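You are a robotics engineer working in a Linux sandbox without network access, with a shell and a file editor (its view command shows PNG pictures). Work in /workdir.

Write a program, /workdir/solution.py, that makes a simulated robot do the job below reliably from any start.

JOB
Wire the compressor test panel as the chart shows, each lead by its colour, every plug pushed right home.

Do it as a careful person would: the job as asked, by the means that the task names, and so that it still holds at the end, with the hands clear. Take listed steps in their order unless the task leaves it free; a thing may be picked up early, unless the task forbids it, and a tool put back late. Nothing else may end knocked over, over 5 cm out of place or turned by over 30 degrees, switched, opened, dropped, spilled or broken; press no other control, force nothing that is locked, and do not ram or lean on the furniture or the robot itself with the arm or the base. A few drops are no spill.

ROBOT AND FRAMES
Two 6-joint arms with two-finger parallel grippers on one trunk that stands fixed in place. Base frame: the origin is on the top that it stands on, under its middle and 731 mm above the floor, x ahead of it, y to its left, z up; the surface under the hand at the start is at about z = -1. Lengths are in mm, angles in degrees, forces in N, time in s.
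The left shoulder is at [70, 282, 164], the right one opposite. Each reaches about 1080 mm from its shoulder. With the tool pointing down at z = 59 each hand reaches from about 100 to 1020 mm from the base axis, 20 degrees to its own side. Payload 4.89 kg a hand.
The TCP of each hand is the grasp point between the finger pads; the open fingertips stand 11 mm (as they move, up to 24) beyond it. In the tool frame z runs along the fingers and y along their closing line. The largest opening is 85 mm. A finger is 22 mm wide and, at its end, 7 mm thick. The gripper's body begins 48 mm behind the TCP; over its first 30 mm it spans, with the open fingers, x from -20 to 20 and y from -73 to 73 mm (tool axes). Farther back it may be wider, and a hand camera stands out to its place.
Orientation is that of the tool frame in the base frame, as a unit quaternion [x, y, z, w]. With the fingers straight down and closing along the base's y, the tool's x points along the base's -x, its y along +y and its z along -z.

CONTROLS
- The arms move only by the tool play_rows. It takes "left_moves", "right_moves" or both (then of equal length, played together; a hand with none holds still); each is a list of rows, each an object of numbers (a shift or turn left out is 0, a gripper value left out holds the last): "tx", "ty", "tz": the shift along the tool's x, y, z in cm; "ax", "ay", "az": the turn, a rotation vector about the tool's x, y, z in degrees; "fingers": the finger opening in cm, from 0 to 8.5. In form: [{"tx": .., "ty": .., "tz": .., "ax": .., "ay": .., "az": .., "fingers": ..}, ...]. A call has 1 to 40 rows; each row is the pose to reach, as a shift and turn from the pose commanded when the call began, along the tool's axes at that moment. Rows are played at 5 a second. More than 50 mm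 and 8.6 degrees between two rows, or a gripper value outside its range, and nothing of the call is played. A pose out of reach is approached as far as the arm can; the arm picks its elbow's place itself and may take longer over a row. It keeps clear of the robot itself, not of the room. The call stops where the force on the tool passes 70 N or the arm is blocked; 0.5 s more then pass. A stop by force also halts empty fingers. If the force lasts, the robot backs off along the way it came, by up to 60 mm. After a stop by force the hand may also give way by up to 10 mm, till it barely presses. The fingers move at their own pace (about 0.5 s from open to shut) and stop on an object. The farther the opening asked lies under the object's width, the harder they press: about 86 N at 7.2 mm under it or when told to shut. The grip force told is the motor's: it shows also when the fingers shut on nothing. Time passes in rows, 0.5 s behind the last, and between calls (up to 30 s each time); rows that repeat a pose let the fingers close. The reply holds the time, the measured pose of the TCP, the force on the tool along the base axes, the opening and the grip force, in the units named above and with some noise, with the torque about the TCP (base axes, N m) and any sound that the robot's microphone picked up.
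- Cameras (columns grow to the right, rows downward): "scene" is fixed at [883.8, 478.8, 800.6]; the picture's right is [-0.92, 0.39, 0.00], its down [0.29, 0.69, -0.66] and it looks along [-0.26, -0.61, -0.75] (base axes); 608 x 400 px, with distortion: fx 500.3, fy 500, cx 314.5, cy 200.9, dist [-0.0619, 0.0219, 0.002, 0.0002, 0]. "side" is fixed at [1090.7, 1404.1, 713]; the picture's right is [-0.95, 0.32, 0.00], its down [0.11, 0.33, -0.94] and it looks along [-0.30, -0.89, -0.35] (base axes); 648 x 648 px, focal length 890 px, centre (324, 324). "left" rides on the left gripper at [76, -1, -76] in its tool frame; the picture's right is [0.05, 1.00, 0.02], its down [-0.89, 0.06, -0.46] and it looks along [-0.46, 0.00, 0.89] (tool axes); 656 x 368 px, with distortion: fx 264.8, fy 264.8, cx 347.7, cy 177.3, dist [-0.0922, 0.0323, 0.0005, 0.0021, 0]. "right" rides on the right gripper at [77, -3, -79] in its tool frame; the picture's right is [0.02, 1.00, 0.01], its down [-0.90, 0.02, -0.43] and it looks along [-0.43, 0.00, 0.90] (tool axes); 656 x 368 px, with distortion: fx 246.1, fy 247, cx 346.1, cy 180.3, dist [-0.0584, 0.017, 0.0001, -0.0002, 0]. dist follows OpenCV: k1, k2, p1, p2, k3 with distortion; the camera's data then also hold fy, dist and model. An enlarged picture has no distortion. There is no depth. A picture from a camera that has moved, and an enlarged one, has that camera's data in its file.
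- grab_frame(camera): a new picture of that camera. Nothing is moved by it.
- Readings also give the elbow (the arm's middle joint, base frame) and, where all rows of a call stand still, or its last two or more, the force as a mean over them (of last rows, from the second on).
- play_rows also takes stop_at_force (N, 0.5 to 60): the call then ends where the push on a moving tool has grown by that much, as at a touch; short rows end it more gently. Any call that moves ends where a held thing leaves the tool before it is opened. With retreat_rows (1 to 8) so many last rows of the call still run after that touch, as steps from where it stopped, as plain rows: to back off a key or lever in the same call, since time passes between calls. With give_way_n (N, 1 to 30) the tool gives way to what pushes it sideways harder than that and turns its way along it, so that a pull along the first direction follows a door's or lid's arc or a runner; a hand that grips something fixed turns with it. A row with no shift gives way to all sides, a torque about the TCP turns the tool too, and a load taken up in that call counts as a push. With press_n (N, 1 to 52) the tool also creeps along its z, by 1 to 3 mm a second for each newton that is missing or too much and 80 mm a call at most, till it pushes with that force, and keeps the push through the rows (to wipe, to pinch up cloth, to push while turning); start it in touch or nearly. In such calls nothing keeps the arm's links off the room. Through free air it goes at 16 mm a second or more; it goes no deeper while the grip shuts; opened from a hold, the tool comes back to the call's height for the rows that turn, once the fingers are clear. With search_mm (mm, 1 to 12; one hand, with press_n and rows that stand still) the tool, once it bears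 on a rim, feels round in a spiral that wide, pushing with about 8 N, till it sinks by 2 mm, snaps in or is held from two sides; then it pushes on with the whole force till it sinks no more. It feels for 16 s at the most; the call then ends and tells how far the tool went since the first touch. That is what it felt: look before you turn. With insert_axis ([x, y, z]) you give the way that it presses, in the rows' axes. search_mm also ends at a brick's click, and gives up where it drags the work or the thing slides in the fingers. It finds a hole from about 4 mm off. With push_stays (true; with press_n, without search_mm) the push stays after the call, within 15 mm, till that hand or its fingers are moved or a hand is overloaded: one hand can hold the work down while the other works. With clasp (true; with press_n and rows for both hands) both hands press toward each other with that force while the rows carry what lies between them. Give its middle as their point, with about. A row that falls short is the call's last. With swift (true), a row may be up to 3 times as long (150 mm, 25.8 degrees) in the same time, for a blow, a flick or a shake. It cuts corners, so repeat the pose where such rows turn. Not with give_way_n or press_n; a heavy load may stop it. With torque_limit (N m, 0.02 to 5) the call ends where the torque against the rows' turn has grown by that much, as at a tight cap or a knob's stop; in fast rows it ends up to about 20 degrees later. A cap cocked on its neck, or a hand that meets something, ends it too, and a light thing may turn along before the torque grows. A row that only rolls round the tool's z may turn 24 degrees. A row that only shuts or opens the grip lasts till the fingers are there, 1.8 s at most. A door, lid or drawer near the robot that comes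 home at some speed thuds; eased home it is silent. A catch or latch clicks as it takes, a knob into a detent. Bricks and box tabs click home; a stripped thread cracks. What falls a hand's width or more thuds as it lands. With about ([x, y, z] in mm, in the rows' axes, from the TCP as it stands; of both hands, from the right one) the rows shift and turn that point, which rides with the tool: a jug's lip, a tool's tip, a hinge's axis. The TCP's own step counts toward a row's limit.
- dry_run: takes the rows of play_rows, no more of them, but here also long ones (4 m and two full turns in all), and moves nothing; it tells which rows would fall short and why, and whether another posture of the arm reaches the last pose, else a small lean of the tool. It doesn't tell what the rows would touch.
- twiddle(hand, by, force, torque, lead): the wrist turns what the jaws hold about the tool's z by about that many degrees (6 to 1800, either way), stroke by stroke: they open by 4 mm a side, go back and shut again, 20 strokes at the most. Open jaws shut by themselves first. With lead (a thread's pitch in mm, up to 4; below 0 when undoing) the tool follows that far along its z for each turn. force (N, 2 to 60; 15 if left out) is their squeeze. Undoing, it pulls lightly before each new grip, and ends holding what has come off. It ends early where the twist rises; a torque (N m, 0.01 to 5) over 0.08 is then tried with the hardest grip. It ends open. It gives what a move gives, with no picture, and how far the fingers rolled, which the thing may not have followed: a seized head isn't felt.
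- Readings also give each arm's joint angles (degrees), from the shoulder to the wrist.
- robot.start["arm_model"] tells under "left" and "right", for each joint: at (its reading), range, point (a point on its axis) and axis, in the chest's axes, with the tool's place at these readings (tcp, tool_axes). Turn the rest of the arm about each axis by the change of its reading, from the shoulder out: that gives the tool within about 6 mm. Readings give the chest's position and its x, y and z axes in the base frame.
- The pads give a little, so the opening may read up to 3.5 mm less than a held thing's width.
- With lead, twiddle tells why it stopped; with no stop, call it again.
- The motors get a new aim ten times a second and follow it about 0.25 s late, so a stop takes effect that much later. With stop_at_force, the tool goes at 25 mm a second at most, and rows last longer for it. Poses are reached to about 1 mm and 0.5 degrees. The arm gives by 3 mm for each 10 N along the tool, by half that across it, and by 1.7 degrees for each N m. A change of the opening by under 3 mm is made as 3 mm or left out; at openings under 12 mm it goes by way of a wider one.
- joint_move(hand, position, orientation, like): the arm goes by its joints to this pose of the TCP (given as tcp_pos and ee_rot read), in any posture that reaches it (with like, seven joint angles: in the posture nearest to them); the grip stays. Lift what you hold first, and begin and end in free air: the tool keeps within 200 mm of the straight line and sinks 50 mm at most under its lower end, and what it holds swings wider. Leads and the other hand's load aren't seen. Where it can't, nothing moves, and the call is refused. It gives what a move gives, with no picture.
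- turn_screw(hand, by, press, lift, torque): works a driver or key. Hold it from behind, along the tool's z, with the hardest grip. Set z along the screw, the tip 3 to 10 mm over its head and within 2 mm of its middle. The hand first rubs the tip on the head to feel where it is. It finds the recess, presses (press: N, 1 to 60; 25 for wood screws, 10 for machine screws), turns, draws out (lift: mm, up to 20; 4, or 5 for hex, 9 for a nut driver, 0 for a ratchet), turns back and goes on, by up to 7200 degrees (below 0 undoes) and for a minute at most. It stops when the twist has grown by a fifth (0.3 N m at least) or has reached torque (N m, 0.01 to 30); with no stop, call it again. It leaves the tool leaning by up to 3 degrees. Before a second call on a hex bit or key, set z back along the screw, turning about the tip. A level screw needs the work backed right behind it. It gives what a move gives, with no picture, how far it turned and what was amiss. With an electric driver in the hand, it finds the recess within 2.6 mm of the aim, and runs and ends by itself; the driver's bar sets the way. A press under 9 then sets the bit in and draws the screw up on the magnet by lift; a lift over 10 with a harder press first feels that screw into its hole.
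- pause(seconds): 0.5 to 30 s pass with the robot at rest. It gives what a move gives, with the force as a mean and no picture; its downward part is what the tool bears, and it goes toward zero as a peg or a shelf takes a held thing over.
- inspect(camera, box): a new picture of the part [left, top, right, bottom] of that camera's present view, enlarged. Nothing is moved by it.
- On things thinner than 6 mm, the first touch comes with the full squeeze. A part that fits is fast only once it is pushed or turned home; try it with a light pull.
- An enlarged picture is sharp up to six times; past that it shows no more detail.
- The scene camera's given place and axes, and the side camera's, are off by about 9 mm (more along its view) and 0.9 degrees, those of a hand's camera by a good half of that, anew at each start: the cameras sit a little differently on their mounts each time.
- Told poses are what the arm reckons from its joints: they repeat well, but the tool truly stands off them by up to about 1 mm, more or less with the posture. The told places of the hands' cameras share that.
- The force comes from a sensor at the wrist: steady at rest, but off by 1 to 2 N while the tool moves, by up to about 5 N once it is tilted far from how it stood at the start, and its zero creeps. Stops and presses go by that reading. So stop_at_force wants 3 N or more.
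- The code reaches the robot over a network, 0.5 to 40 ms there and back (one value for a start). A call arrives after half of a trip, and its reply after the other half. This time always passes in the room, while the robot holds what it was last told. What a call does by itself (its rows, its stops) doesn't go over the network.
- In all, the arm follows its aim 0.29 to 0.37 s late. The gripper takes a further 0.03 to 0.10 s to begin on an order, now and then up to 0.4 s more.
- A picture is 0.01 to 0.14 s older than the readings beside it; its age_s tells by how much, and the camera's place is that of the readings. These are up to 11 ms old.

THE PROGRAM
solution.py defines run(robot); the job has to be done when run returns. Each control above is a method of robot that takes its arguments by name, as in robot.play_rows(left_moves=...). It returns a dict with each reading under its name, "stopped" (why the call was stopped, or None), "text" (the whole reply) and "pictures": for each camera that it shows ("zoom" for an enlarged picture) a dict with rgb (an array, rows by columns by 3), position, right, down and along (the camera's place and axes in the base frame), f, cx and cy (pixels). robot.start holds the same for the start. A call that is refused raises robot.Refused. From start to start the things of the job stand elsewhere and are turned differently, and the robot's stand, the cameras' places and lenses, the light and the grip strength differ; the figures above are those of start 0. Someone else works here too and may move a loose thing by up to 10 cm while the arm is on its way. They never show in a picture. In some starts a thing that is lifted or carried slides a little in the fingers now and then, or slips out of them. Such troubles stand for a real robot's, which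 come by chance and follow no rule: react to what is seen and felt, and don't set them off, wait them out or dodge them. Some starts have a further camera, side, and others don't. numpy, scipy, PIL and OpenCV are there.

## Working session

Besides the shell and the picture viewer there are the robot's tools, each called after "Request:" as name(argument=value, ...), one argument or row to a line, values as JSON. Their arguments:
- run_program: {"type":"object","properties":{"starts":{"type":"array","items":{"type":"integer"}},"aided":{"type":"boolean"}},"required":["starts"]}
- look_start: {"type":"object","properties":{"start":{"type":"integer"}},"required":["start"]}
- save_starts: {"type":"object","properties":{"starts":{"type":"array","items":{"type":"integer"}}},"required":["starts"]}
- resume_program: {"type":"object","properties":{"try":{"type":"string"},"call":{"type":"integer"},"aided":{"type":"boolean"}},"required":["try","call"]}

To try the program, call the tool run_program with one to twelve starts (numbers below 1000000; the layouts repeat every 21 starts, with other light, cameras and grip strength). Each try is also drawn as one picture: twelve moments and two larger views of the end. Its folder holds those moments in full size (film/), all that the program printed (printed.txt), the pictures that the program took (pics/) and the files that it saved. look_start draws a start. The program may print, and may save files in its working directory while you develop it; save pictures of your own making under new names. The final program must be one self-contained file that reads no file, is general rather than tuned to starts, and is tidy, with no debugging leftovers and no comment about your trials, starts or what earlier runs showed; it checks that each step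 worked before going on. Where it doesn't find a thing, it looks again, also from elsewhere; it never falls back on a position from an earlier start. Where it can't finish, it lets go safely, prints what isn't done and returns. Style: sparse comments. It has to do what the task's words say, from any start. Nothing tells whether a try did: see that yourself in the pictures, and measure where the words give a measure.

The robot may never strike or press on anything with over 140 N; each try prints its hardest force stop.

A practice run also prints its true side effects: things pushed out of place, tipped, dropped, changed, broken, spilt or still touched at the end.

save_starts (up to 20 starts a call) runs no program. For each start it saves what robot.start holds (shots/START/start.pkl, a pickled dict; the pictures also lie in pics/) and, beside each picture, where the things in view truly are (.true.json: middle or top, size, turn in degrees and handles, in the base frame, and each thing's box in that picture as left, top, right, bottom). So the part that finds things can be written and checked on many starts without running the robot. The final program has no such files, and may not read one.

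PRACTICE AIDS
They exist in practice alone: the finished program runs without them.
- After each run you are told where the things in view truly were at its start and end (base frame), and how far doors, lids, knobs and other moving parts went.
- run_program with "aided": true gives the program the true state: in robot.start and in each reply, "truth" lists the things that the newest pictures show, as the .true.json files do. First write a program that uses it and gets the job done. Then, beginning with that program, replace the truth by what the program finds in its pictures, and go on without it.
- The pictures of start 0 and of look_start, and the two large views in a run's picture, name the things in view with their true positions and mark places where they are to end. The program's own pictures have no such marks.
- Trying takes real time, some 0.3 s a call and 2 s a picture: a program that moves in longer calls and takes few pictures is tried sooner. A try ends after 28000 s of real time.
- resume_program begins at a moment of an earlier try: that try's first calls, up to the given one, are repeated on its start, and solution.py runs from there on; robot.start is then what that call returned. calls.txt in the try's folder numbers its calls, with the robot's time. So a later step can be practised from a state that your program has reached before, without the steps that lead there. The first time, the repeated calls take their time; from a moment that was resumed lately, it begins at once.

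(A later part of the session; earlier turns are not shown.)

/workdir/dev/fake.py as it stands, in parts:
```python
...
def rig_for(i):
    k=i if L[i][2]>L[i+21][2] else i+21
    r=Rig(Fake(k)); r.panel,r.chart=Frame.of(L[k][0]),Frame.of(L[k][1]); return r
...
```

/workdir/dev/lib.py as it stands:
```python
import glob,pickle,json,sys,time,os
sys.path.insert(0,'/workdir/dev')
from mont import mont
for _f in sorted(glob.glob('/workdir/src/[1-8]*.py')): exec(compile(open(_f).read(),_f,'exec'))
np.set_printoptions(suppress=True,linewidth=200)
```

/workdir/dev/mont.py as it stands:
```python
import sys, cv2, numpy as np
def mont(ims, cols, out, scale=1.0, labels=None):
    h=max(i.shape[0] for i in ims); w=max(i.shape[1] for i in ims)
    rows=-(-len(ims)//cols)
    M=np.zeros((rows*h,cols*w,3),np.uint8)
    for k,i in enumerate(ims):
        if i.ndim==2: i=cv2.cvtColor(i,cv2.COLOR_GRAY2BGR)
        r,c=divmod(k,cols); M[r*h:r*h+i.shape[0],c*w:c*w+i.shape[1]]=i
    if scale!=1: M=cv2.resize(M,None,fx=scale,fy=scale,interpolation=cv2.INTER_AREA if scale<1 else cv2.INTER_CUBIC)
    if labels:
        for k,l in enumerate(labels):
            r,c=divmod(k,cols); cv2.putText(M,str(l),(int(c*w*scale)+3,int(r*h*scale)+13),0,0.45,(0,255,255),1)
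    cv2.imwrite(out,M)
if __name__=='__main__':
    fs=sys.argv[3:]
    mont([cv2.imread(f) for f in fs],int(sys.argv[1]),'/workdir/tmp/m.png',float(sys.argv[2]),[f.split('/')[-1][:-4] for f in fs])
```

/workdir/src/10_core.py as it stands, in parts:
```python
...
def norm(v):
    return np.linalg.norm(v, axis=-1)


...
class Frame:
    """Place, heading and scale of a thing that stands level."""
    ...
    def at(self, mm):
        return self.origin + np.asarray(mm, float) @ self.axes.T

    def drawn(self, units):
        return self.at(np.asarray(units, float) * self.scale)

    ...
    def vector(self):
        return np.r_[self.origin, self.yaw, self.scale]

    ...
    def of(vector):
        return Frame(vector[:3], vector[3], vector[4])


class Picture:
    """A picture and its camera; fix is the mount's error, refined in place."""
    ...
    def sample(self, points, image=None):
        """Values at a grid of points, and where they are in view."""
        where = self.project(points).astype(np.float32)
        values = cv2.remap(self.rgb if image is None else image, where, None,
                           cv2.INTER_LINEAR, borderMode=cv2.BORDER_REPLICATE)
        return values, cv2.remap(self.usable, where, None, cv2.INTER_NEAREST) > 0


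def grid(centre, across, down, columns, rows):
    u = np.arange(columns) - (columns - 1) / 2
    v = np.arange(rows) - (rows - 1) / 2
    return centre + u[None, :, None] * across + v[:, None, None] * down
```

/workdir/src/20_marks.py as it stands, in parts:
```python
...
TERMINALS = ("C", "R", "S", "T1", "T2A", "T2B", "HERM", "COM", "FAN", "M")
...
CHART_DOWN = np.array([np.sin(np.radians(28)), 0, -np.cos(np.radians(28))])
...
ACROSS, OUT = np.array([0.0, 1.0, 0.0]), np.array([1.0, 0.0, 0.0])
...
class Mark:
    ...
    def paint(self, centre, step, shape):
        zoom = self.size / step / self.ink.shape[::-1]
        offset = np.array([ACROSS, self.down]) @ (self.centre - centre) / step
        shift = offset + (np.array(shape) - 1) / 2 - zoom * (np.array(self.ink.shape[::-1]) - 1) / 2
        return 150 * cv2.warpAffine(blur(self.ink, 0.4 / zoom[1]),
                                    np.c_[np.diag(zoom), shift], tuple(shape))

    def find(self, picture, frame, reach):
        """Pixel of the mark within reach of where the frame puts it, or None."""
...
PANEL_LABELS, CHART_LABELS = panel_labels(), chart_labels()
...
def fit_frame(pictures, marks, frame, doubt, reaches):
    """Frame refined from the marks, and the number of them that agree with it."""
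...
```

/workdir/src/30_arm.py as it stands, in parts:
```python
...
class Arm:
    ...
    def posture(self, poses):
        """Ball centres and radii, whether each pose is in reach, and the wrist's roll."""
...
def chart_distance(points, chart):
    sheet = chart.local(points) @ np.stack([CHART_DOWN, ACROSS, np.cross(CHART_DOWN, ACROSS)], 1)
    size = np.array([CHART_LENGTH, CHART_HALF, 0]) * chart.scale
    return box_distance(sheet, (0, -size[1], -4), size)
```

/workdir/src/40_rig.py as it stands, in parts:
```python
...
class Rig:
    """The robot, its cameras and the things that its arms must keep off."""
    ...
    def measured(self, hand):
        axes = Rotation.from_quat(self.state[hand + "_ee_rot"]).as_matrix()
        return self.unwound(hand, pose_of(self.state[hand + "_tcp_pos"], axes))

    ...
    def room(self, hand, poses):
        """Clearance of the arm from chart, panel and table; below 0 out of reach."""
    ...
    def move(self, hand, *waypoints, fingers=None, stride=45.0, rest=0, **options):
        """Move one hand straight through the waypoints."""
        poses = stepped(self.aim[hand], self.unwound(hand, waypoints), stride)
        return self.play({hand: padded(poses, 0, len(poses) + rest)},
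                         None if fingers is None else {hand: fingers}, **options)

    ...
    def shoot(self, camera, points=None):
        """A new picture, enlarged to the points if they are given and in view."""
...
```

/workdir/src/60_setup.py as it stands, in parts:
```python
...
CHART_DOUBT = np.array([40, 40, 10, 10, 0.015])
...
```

View /workdir/runs/007_start12/film.png

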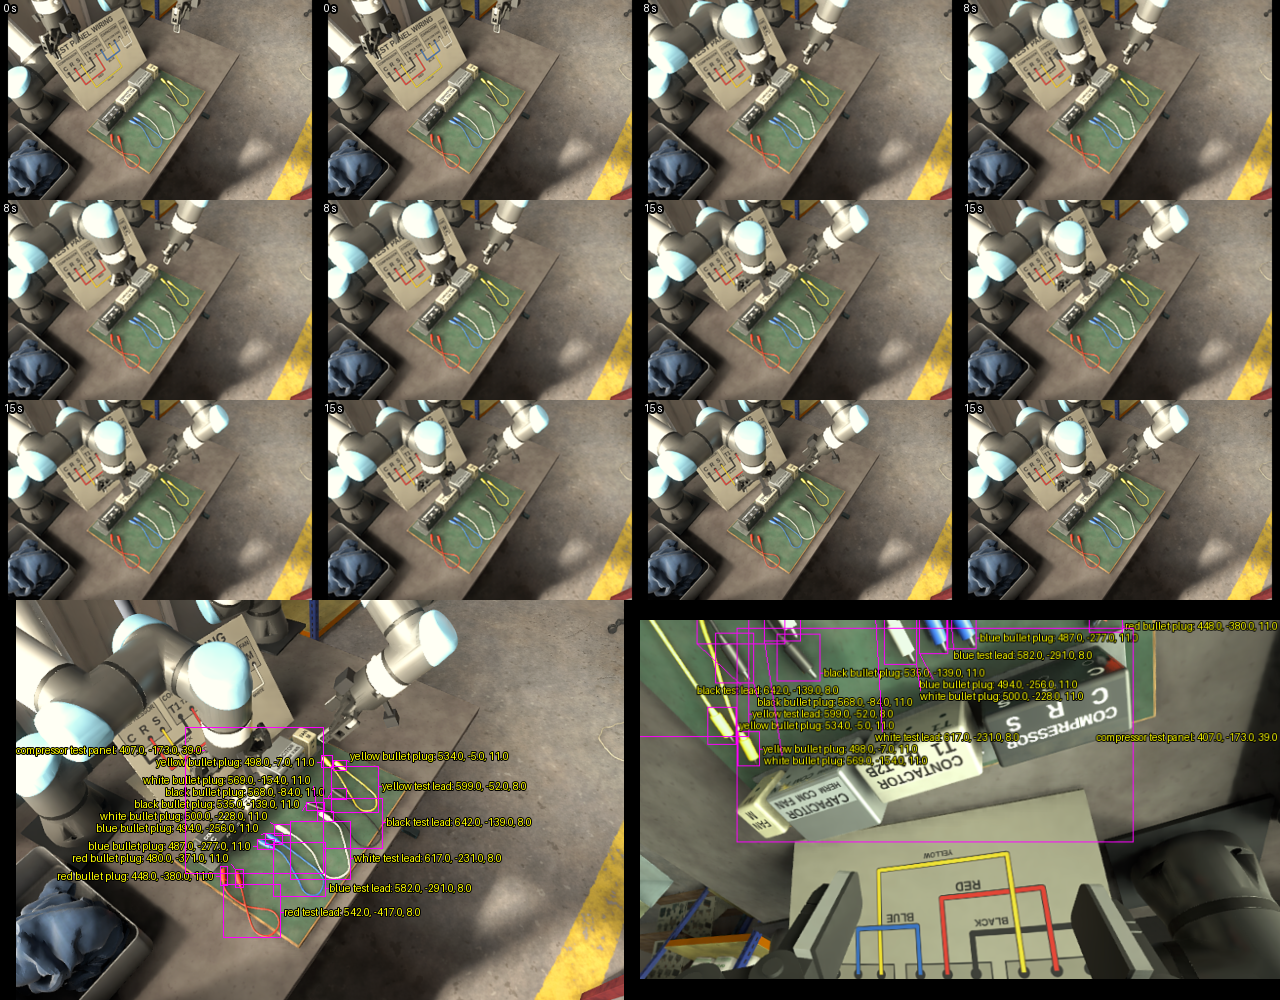

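```bash
cd /workdir && python dev/mont.py 3 0.7 runs/007_start12/pics/001_zoom.png runs/007_start12/pics/003_left.png runs/007_start12/pics/004_right.png runs/007_start12/pics/010_zoom.png runs/007_start12/pics/011_zoom.png runs/007_start12/pics/012_zoom.png runs/007_start12/pics/013_zoom.png runs/007_start12/pics/014_zoom.png runs/007_start12/pics/022_zoom.png runs/007_start12/pics/024_zoom.png runs/007_start12/pics/026_zoom.png runs/007_start12/pics/027_zoom.png
```

```text
(no output)
```

View /workdir/tmp/m.png

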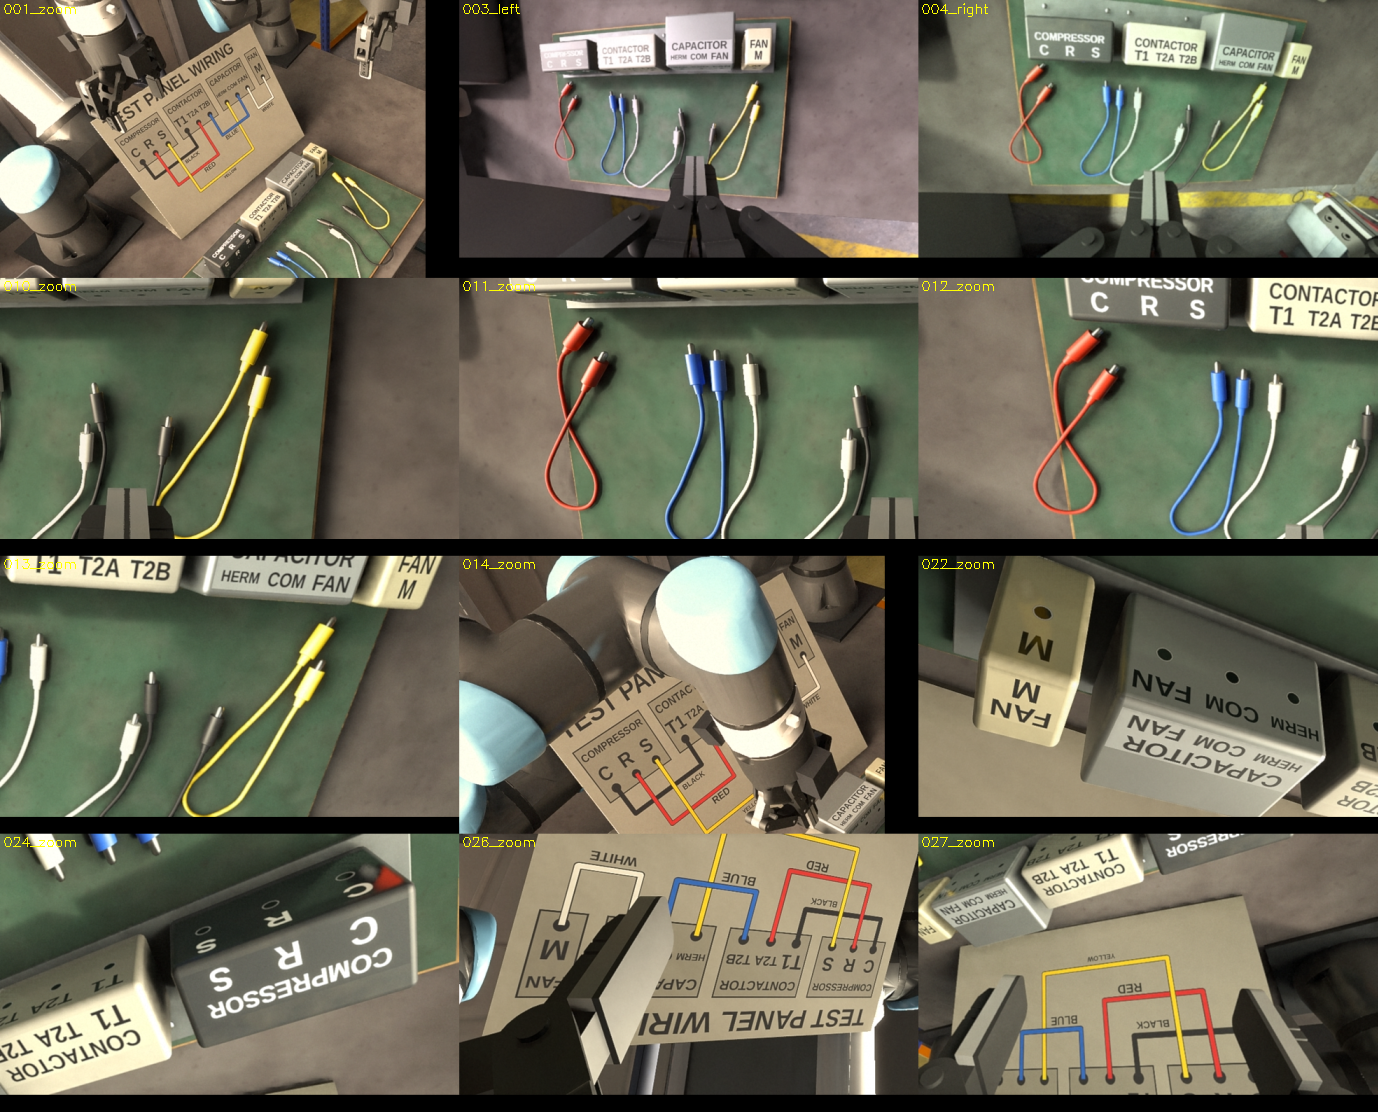

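```bash
cd /workdir && cp solution.py tmp/solution_survey.py && cat > solution.py <<'E'
def run(robot):
    robot.pause(seconds=0.5)
E
cat > /tmp/t.py <<'E'
import sys; sys.path.insert(0,'/workdir/dev')
from fake import *
rig=rig_for(12)
D=pickle.load(open('/workdir/runs/007_start12/d.pkl','rb'))
rig.panel=Frame.of(D['panel']); rig.chart=Frame.of(D['chart'])
for h,p in (('right',[431.6,-258.2,216.6,149.7,9.4,13.7]),('left',[526.4,-58.1,203,-162,-11.7,36.7]),('right',rig.aim['right'])):
    b,r,_,_=rig.arms[h].posture(np.array([p]))
    g=chart_distance(b,rig.chart)-r
    print(h,g.round()[0])
print(json.load(open(glob.glob('/workdir/shots/12/pics/*scene.true.json')[0])) if glob.glob('/workdir/shots/12/pics/*scene.true.json') else os.listdir('/workdir/shots/12'))
E
python /tmp/t.py | cut -c1-1500
```

```text
right [ 43.  30.  19.  21.  37.  63.  92. 124. 157. 190. 224. 258. 292.  31.  33. 303. 289. 282. 281. 325. 303. 286. 273. 266. 264. 269. 280. 296. 316. 320. 304. 294. 287. 280. 315. 354. 211. 219. 233.
 253. 317. 322. 242. 262. 293. 323. 352. 370.]
left [239. 211. 185. 161. 141. 126. 117. 115. 120. 132. 149. 170. 194. 227. 224. 241. 214. 192. 179. 263. 259. 261. 270. 283. 302. 325. 351. 381. 411. 416. 397. 382. 373. 367. 396. 426. 245. 257. 303.
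 270. 333. 354. 312. 313. 350. 388. 424. 445.]
right [ 50.  57.  65.  82. 106. 133. 162. 193. 225. 258. 291. 325. 359.  38.  40. 365. 354. 347. 347. 387. 361. 338. 319. 305. 294. 290. 291. 297. 309. 312. 297. 287. 284. 284. 293. 310. 138. 143. 162.
 173. 151. 194. 235. 190. 229. 269. 308. 331.]
{'time_s': 0.0, 'things': [{'name': 'black test lead', 'centre': [642.0, -139.0, 8.0], 'corners': [[701.0, -143.0, 7.0], [587.0, -88.0, 11.0], [554.0, -138.0, 11.0], [685.0, -182.0, 7.0]], 'top_z': 11.0, 'box': [307, 198, 366, 248]}, {'name': 'black bullet plug', 'centre': [535.0, -139.0, 11.0], 'size': [12.0, 12.0, 42.0], 'yaw': 93.0, 'tilt': 90, 'foot_top_z': [5.0, 17.0], 'box': [290, 202, 308, 210]}, {'name': 'black bullet plug', 'centre': [568.0, -84.0, 11.0], 'size': [12.0, 12.0, 42.0], 'yaw': 76.0, 'tilt': 90, 'foot_top_z': [5.0, 17.0], 'box': [315, 188, 330, 199]}, {'name': 'red test lead', 'centre': [542.0, -417.0, 8.0], 'corners': [[602.0, -415.0, 7.0], [460.0, -395.0, 11.0], [460.0, -395.0, 11.0], [590.0, -449.0, 7.0]], 'top_z': 11.0, 'box': [207, 284, 264, 337]}, {'name': 'red bullet plug', 'centre': [480.0, -371.0, 11.0], 'size': [12.0, 12.0, 42.0], 'yaw': 47.0, 'tilt': 89, 'foot_top_z': [5.0, 17.0], 'box': [219, 269, 227, 287]}, {'name': 'red bullet plug', 'centre': [448.0, -380.0, 11.0], 'size': [12.0, 12.0, 42.0], 'yaw': 37.0, 'tilt': 90, 'foot_top_z': [4.0, 17.0], 'box': [204, 266, 211, 285]}, {'name': 'yellow test lead', 'centre': [599.0, -52.0, 8.0], 'corners': [[660.0, -71.0, 7.0], [515.0, -16.0, 11.0], [515.0, -16.0, 11.0], [642.0, -97.0, 7.0]], 'top_z': 11.0, 'box': [315, 166, 362, 212]}, {'name': 'yellow bullet plug', 'centre': [498.0, -7.0, 11.0], 'size': [12.0, 12.0, 42.0], 'yaw': 62.0, 'tilt': 90, 'foot_top_z': [5.0, 17.0], 'box': [305, 155, 316, 167]
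```

Request:
run_program(
  starts=[12],
  aided=true,
)

```text
start 12: the program ran to its end; ended at 1 s after 1 calls; force stops 0; side effects: none; picture: runs/008_start12/film.png
truly, at the start (base frame, mm): black test lead middle [642.0, -139.0, 8.0]; black bullet plug middle [535.0, -139.0, 11.0], turned 93.0 degrees; black bullet plug middle [568.0, -84.0, 11.0], turned 76.0 degrees; red test lead middle [542.0, -417.0, 8.0]; red bullet plug middle [480.0, -371.0, 11.0], turned 47.0 degrees; red bullet plug middle [448.0, -380.0, 11.0], turned 37.0 degrees; yellow test lead middle [599.0, -52.0, 8.0]; yellow bullet plug middle [498.0, -7.0, 11.0], turned 62.0 degrees; yellow bullet plug middle [534.0, -5.0, 11.0], turned 71.0 degrees; blue test lead middle [582.0, -291.0, 8.0]; blue bullet plug middle [487.0, -277.0, 11.0], turned 89.0 degrees; blue bullet plug middle [494.0, -256.0, 11.0], turned 84.0 degrees; white test lead middle [617.0, -231.0, 8.0]; white bullet plug middle [500.0, -228.0, 11.0], turned 86.0 degrees; white bullet plug middle [569.0, -154.0, 11.0], turned 79.0 degrees; wiring chart middle [215.0, -94.0, 126.0], turned 78.0 degrees
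truly, at the end (base frame, mm): black test lead middle [642.0, -139.0, 8.0]; black bullet plug middle [535.0, -139.0, 11.0], turned 93.0 degrees; black bullet plug middle [568.0, -84.0, 11.0], turned 76.0 degrees; red test lead middle [542.0, -417.0, 8.0]; red bullet plug middle [480.0, -371.0, 11.0], turned 47.0 degrees; red bullet plug middle [448.0, -380.0, 11.0], turned 37.0 degrees; yellow test lead middle [599.0, -52.0, 8.0]; yellow bullet plug middle [498.0, -7.0, 11.0], turned 62.0 degrees; yellow bullet plug middle [534.0, -5.0, 11.0], turned 71.0 degrees; blue test lead middle [582.0, -291.0, 8.0]; blue bullet plug middle [487.0, -277.0, 11.0], turned 89.0 degrees; blue bullet plug middle [494.0, -256.0, 11.0], turned 84.0 degrees; white test lead middle [617.0, -231.0, 8.0]; white bullet plug middle [500.0, -228.0, 11.0], turned 86.0 degrees; white bullet plug middle [569.0, -154.0, 11.0], turned 79.0 degrees; wiring chart middle [215.0, -94.0, 126.0], turned 78.0 degrees
```

```bash
cd /workdir && cat > dev/main_touch.py <<'E'

import pickle, time
def run(robot):
    rig = Rig(robot); t0 = time.time(); out = open('log.txt', 'w')
    def log(*a): print(rig.state['time'], round(time.time() - t0), *a, file=out, flush=True)
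    np.set_printoptions(suppress=True, precision=2, linewidth=200)
    rig.panel = Frame([445.08, -177.22, 43.51], -6.04, 1.14); rig.chart = Frame([178.85, -81.51, 257.29], -13.23)
    rig.shoot('side', rig.chart.at([(-100, y, z) for y in (-220, 220) for z in (10, -270)] + [(160, 220, -270)]))
    p = np.array([431.6, -258.2, 216.6, 0, 9.4, 13.7])
    rig.move('right', p + [-50, 0, 60, 0, 0, 0], p + [-50, 0, 0, 0, 0, 0], rest=2)
    for dx in range(-40, 41, 8):
        q = p + [dx, 0, 0, 0, 0, 0]
        rig.aim['right'] = p + [dx - 8 if dx > -40 else -50, 0, 0, 0, 0, 0]
        st = rig.move('right', q, rest=1)
        off = rig.measured('right') - q
        log(dx, rig.room('right', q), st, off, rig.state['right_joint angles'])
        if st or norm(off[:3]) > 4: break
    log(rig.state['text'])
    rig.shoot('scene', rig.chart.at([(x, y, z) for y in (-220, 40) for z in (60, -60) for x in (-100, 20)]))
    rig.shoot('side', rig.chart.at([(x, y, z) for y in (-220, 220) for z in (100, -100) for x in (-150, 60)]))
E
cat src/[1-8]*.py dev/main_touch.py > solution.py
```

```text
(no output)
```

Request:
run_program(
  starts=[12],
  aided=true,
)

```text
start 12: the program ran to its end; ended at 14 s after 15 calls; force stops 0; side effects: panel chart is still touched; picture: runs/009_start12/film.png
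truly, at the start (base frame, mm): black test lead middle [642.0, -139.0, 8.0]; black bullet plug middle [535.0, -139.0, 11.0], turned 93.0 degrees; black bullet plug middle [568.0, -84.0, 11.0], turned 76.0 degrees; red test lead middle [542.0, -417.0, 8.0]; red bullet plug middle [480.0, -371.0, 11.0], turned 47.0 degrees; red bullet plug middle [448.0, -380.0, 11.0], turned 37.0 degrees; yellow test lead middle [599.0, -52.0, 8.0]; yellow bullet plug middle [498.0, -7.0, 11.0], turned 62.0 degrees; yellow bullet plug middle [534.0, -5.0, 11.0], turned 71.0 degrees; blue test lead middle [582.0, -291.0, 8.0]; blue bullet plug middle [487.0, -277.0, 11.0], turned 89.0 degrees; blue bullet plug middle [494.0, -256.0, 11.0], turned 84.0 degrees; white test lead middle [617.0, -231.0, 8.0]; white bullet plug middle [500.0, -228.0, 11.0], turned 86.0 degrees; white bullet plug middle [569.0, -154.0, 11.0], turned 79.0 degrees; wiring chart middle [215.0, -94.0, 126.0], turned 78.0 degrees
truly, at the end (base frame, mm): black test lead middle [642.0, -139.0, 8.0]; black bullet plug middle [535.0, -139.0, 11.0], turned 93.0 degrees; black bullet plug middle [568.0, -84.0, 11.0], turned 76.0 degrees; red test lead middle [542.0, -417.0, 8.0]; red bullet plug middle [480.0, -371.0, 11.0], turned 47.0 degrees; red bullet plug middle [448.0, -380.0, 11.0], turned 37.0 degrees; yellow test lead middle [599.0, -52.0, 8.0]; yellow bullet plug middle [498.0, -7.0, 11.0], turned 62.0 degrees; yellow bullet plug middle [534.0, -5.0, 11.0], turned 71.0 degrees; blue test lead middle [582.0, -291.0, 8.0]; blue bullet plug middle [487.0, -277.0, 11.0], turned 89.0 degrees; blue bullet plug middle [494.0, -256.0, 11.0], turned 84.0 degrees; white test lead middle [617.0, -231.0, 8.0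]; white bullet plug middle [500.0, -228.0, 11.0], turned 86.0 degrees; white bullet plug middle [569.0, -154.0, 11.0], turned 79.0 degrees; compressor test panel middle [407.0, -173.0, 39.0], turned 84.0 degrees
```

```bash
cd /workdir && cat runs/009_start12/log.txt | cut -c1-300; python dev/mont.py 2 1 runs/009_start12/pics/*zoom.png
```

```text
3.1 3 -40 [25.27] None [ 0.3  -0.1  -0.1   0.12  0.13  0.  ] [-1.8, -12.2, 0.0, 118.0, 91.8, 81.0, -3.0]
4.2 4 -32 [23.9] None [ 0.5   0.   -0.1   0.12  0.13 -0.13] [-1.7, -11.0, 0.0, 117.0, 92.1, 81.0, -3.0]
5.2 5 -24 [22.53] None [ 0.2  -0.2   0.1   0.12  0.13 -0.13] [-1.7, -9.8, 0.0, 116.1, 92.3, 81.0, -3.0]
6.2 6 -16 [21.19] None [ 0.2   0.4  -0.2   0.12  0.13 -0.13] [-1.6, -8.6, 0.0, 115.2, 92.5, 80.9, -2.8]
7.3 7 -8 [19.85] None [-0.2   0.1   0.    0.12  0.13 -0.13] [-1.6, -7.6, 0.0, 114.3, 92.7, 80.9, -2.8]
8.3 8 0 [18.53] None [ 0.5   0.2  -0.1   0.12  0.13 -0.13] [-1.6, -6.4, 0.0, 113.2, 92.9, 80.9, -2.8]
9.3 9 8 [17.23] None [-0.5   0.3  -0.1   0.12  0.13 -0.13] [-1.5, -5.3, 0.0, 112.3, 93.0, 80.9, -2.7]
10.4 10 16 [15.94] None [-0.1   0.2  -0.1   0.12  0.13 -0.13] [-1.5, -4.2, 0.0, 111.3, 93.1, 80.9, -2.7]
11.4 11 24 [14.66] None [ 0.1   0.3  -0.3   0.12  0.13 -0.13] [-1.5, -3.0, 0.0, 110.2, 93.2, 80.9, -2.7]
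12.4 12 32 [13.05] None [-0.1   1.1  -0.3   0.12  0.13  0.  ] [-1.4, -1.9, 0.0, 109.2, 93.3, 80.9, -2.6]
13.5 13 40 [11.14] None [ 0.5   0.7  -0.1   0.12  0.13 -0.13] [-1.4, -0.8, 0.0, 108.0, 93.3, 80.9, -2.6]
13.5 13 time: 13.5
left_tcp_pos: [560.9, 18.5, 345.0]
left_ee_rot: [0.0, 1.0, 0.0, 0.0]
left_ft_force: [-0.1, 0.1, 0.5]
left_moment: [-0.01, -0.01, -0.01]
left_gripper_width: 85.3
left_gripper_force: 0.1
left_joint angles: [26.7, 18.7, 0.0, 68.3, 87.0, 90.0, 26.7]
left_elbow: [179.1, 353.0, 567.0]
right_tcp_pos: [472.1, -257.5, 216.5]
right_ee_rot: [-0.001, 0.99, 0.083, -0.118]
right_ft_force: [-0.8, -1.6, 0.5]
right_moment: [0.22, -0.12, -0.09]
right_gripper_width: 85.3
right_gripper_force: 0.1
right_joint angles: [-1.4, -0.8, 0.0, 108.0, 93.3, 80.9, -2.6]
right_elbow: [54.0, -413.0, 589.1]
right joints allow a turn about the tool's z of: [170.0, -170.0]
chest position: [0.1, -0.0, 164.0]
chest axes: [[1.0, 0.0, 0.0], [0.0, 1.0, 0.0], [0.0, 0.0, 1.0]]
```

View /workdir/tmp/m.png

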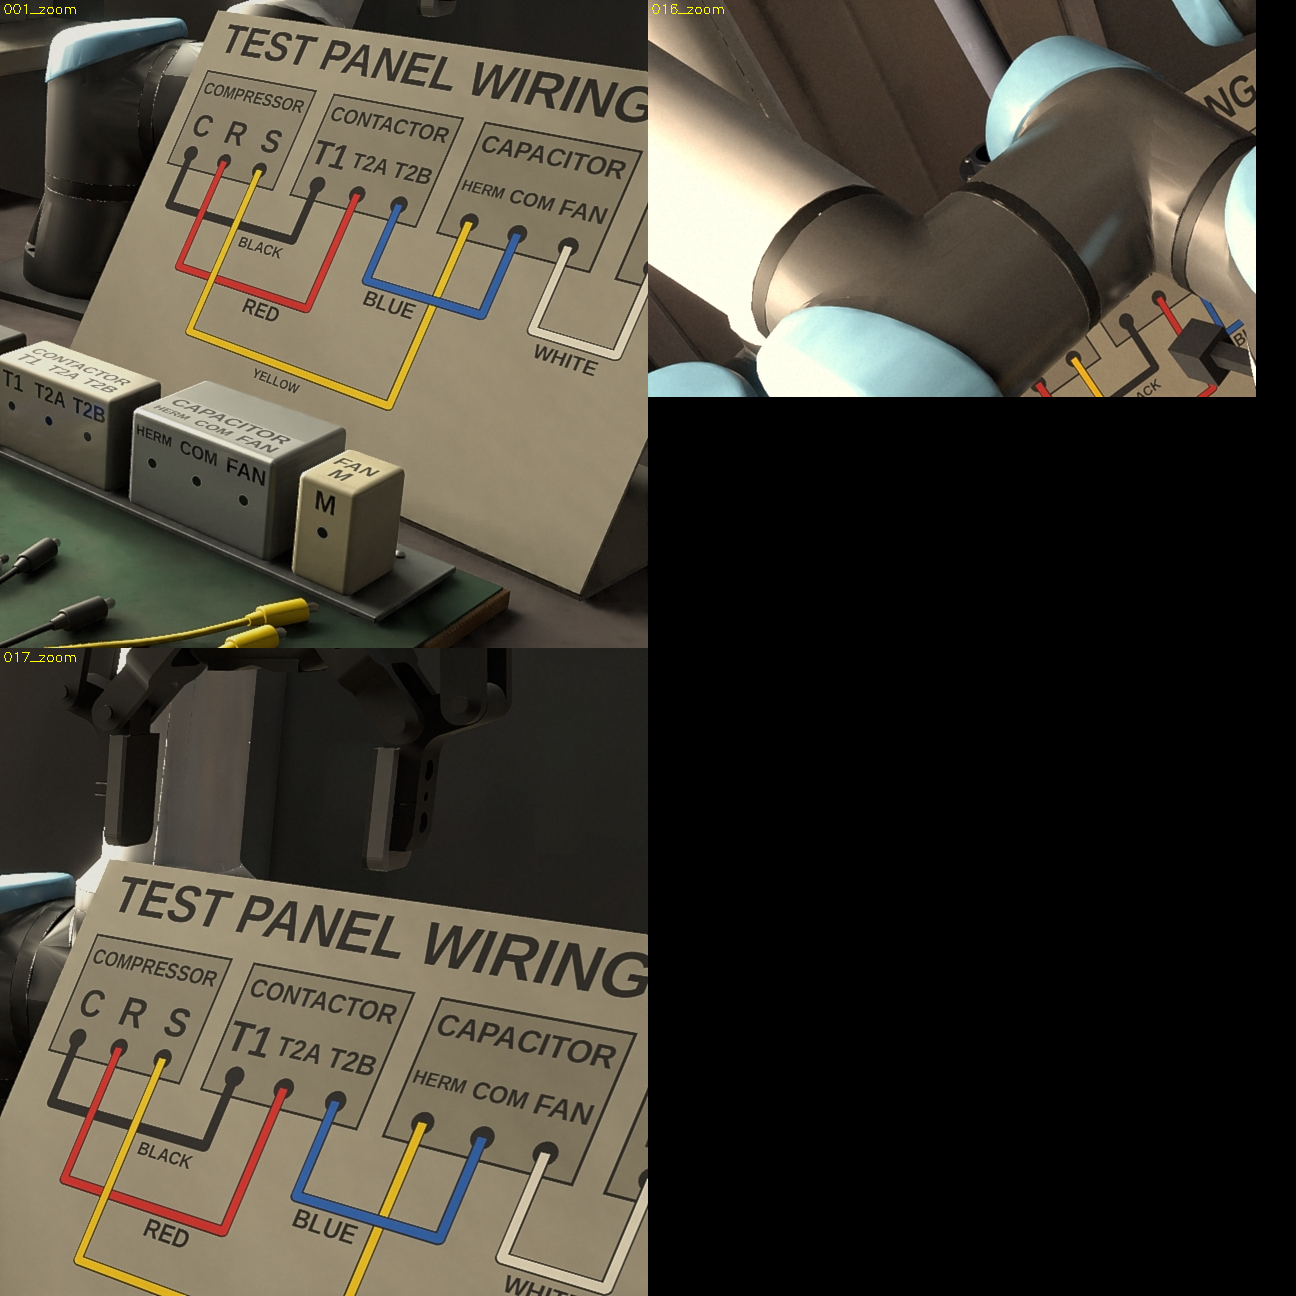

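```bash
cd /workdir && cat > /tmp/t.py <<'E'
import sys; sys.path.insert(0,'/workdir/dev')
from fake import *
def load(f,cam='side'):
    d=json.load(open(f[:-4]+'.json')); d['rgb']=cv2.imread(f)[...,::-1]; return Picture(d,cam,np.zeros(6))
ch=Frame([178.85, -81.51, 257.29], -13.23)
for f in ('001','017'):
    p=load(f'/workdir/runs/009_start12/pics/{f}_zoom.png')
    fr,n=fit_frame([p],CHART_LABELS,ch,CHART_DOUBT*[1,1,3,1,0.01],(30,8,4)); print(fr.vector().round(2),n, fr.at([0,-210,0]).round(1))
rig=rig_for(12); print(rig.robot.start['arm_model']['right']); print(vars(rig.arms['right']))
b,r,_,_=rig.arms['right'].posture(np.array([[471.6,-258.2,216.6,0,9.4,13.7]])); print(b[0,:16].round())
E
python /tmp/t.py; cat runs/007_start12/printed.txt
```

```text
[174.75 -69.74 268.36 -13.07   1.  ] 14 [ 127.3 -274.3  268.4]
[177.1  -71.37 270.04 -12.87   1.  ] 14 [ 130.3 -276.1  270. ]
{'at': [1.61, -39.04, 0.0, 115.36, 76.33, 89.97, 1.61], 'range': [[-170.0, 170.0], [-95.0, 112.0], [0.0, 0.0], [2.0, 164.0], [-66.0, 273.0], [-170.0, 170.0], [-175.0, 175.0]], 'point': [[60.0, -420.0, 0.0], [56.1, -282.1, 0.0], [56.1, -282.1, 0.0], [-207.8, -420.5, 330.1], [172.9, -409.8, 422.9], [169.3, -282.9, 422.9], [269.3, -280.0, 322.9]], 'axis': [[0.0, 0.0, 1.0], [-0.0281, 0.9996, 0.0], [0.0, 0.0, 0.0], [-0.0281, 0.9996, 0.0], [0.0281, -0.9996, 0.0], [-0.9996, -0.0281, -0.0003], [0.0003, 0.0006, -1.0]], 'slides': [False, False, False, False, False, False, False], 'tcp': [269.4, -279.9, 180.8], 'tool_axes': [[-1.0, -0.0001, -0.0003], [-0.0001, 1.0, 0.0006], [0.0003, 0.0006, -1.0]]}
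{'side': -1, 'base': array([  60.1, -420. ,  164. ]), 'shoulder_in': np.float64(137.95442999999997), 'forearm_in': np.float64(7.02538), 'wrist_in': np.float64(133.97383000000005), 'upper': np.float64(424.99551585773287), 'fore': np.float64(391.99339279661007), 'link': np.float64(100.07162999999997), 'tool': np.float64(242.13182999999998)}
[[  63. -282.  164.]
 [  63. -282.  199.]
 [  62. -282.  235.]
 [  62. -282.  270.]
 [  61. -282.  306.]
 [  61. -282.  341.]
 [  60. -282.  376.]
 [  60. -282.  412.]
 [  59. -282.  447.]
 [  59. -282.  483.]
 [  58. -282.  518.]
 [  58. -282.  554.]
 [  57. -282.  589.]
 [  63. -282.  164.]
 [  64. -267.  164.]
 [  54. -413.  589.]]
True False
```

```bash
cd /workdir
cat >> dev/lib.py <<'E'
def unpk(d):
    p=Picture.__new__(Picture); p.__dict__.update(d); p.rgb=cv2.imdecode(d['rgb'],1).astype(np.float32); p.usable=cv2.imdecode(d['usable'],0); return p
def load_survey(f):
    D=pickle.load(open(f,'rb'))
    for k in ('wide','cal','sur','cp'): D[k]=[unpk(d) for d in D[k]]
    return D
def load_png(f,cam='side'):
    d=json.load(open(f[:-4]+'.json')); d['rgb']=cv2.imread(f)[...,::-1]; return Picture(d,cam,np.zeros(6))
E
cat > /tmp/t.py <<'E'
import sys; sys.path.insert(0,'/workdir/dev')
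from lib import *
D=load_survey('/workdir/runs/007_start12/d.pkl'); chart=Frame.of(D['chart'])
for picture in D['cp']:
    frame, agreeing = fit_frame([picture], CHART_LABELS, chart, CHART_DOUBT, (22, 6)); print(picture.camera,frame.vector().round(1),agreeing)
    for t,label in zip(TERMINALS,CHART_LABELS[-10:]):
        below = frame.drawn(label.centre + CHART_DOWN * 47)
        strip, seen = picture.sample(grid(below, frame.axes @ ACROSS, frame.axes @ CHART_DOWN, 31, 15))
        profile = np.median(strip, 0); paper = np.median(np.r_[profile[:7], profile[-7:]], 0)
        print(' ',t,seen.all(),label.find(picture, frame, 3) is not None,(profile[14:17].mean(0) / (paper + 1)).round(2),paper)
E
python /tmp/t.py
```

```text
scene [175.3 -85.2 274.6 -10.1   1. ] 7
  C True True [0.45 0.44 0.43] [198.74512 172.65137 136.40625]
  R True True [1.07 0.47 0.48] [196.64355 170.38135 133.98145]
  S True True [1.15 1.12 0.55] [195.29248 169.0122  132.8169 ]
  T1 True True [0.37 0.35 0.34] [195.40918 169.68262 132.93164]
  T2A True True [1.05 0.45 0.45] [194.44385 168.6836  131.65039]
  T2B True False [0.45 0.63 1.06] [193.26758 167.44922 130.6792 ]
  HERM True False [1.13 1.12 0.57] [193.9668  167.8667  130.87305]
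  COM True False [0.46 0.62 1.  ] [194.34375 168.22754 131.41309]
  FAN True False [1.07 1.13 1.2 ] [193.45312 167.29785 130.30566]
  M True True [0.97 1.   1.02] [192.70752 167.0542  130.52295]
scene [174.3 -83.1 272.9 -10.2   1. ] 9
  C True True [0.41 0.4  0.41] [188.46191 163.17773 128.56006]
  R True True [1.14 0.41 0.42] [184.5376  159.83203 126.31152]
  S True True [1.23 1.16 0.41] [183.5625 158.7793 125.0376]
  T1 True True [0.33 0.33 0.35] [182.4248  157.90479 124.1875 ]
  T2A True True [0.83 0.86 0.93] [125.84326  109.59375   88.961914]
  T2B True False [1.24 1.31 1.38] [170.42969 154.97119 135.36914]
  HERM True False [1.   1.   1.01] [137.63379 121.46924 100.50537]
  COM True False [1.   1.   1.02] [94.55762  82.26953  65.166016]
  FAN True False [0.94 0.93 0.96] [56.693848 49.0625   39.03662 ]
  M True True [1.07 1.1  1.13] [179.74658 154.72852 120.78711]
left [179.5 -81.4 257.3 -13.3   1. ] 7
  C True True [0.34 0.34 0.36] [189.      174.22461 141.85596]
  R True True [1.2  0.42 0.44] [187.2998  172.38672 140.07812]
  S True True [1.35 1.29 0.47] [186.14844 170.82617 139.146  ]
  T1 True True [0.34 0.34 0.37] [185.38965 170.05566 138.7915 ]
  T2A True True [1.25 0.41 0.44] [187.34521 172.28076 139.77441]
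  T2B True False [0.36 0.68 1.33] [184.1377  168.93945 137.05469]
  HERM False False [1.37 1.27 0.38] [181.34473 165.85938 134.29688]
  COM False False [0.66 0.84 1.17] [167.84131 156.1582  130.56836]
  FAN False False [1.53 1.56 1.66] [120.86914  110.88135   87.956055]
  M False False [0.88 0.88 0.87] [170.80762  155.86719  125.555664]
right [178.8 -81.5 257.3 -13.2   1. ] 0
  C False False [0.33 0.31 0.31] [107.36572 100.86328  81.85156]
  R False False [0.94 0.85 0.86] [180.99268 170.52344 139.00488]
  S False False [0.93 0.91 0.84] [180.71484 170.36719 138.96875]
  T1 True False [1.   1.01 1.01] [179.92969 169.49707 138.54834]
  T2A True False [1.01 1.   1.  ] [175.64355 165.6875  135.63232]
  T2B True False [0.99 0.99 0.99] [173.17334 162.68555 132.34521]
  HERM False False [0.99 0.99 1.  ] [170.98096 160.53125 129.65625]
  COM False False [1.76 1.66 1.29] [95.55127 94.96289 99.63867]
  FAN False False [0.98 0.98 0.97] [94.71875  91.598145 79.01953 ]
  M False False [1.59 1.58 1.64] [109.86719  106.609375  89.83984 ]
```

```bash
cd /workdir && cat > /tmp/t.py <<'E'
import sys; sys.path.insert(0,'/workdir/dev')
from lib import *
D=load_survey('/workdir/runs/007_start12/d.pkl'); chart=Frame.of(D['chart'])
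ims=[]
for picture in (D['cp'][0],load_png('/workdir/runs/009_start12/pics/001_zoom.png'),D['cp'][2]):
    frame, agreeing = fit_frame([picture], CHART_LABELS, chart, CHART_DOUBT, (22, 6)); print(picture.camera,frame.vector().round(3),agreeing)
    c=CHART_DOWN*80
    im,_=picture.sample(grid(frame.drawn(c),frame.axes@ACROSS*.4*frame.scale,frame.axes@CHART_DOWN*.4*frame.scale,1150,440))
    t=sum(m.paint(c,.4,(1150,440)) for m in CHART_LABELS)
    im=im[...,::-1].copy(); e=cv2.Canny((t<-70).astype(np.uint8)*255,50,100)>0; im[e]=(0,0,255); ims.append(im.astype(np.uint8))
mont(ims,1,'/workdir/tmp/m.png',0.8)
E
python /tmp/t.py
```

```text
scene [175.32  -85.174 274.595 -10.053   1.002] 7
side [176.881 -68.931 268.672 -13.05    0.998] 14
left [179.462 -81.413 257.25  -13.252   0.999] 7
```

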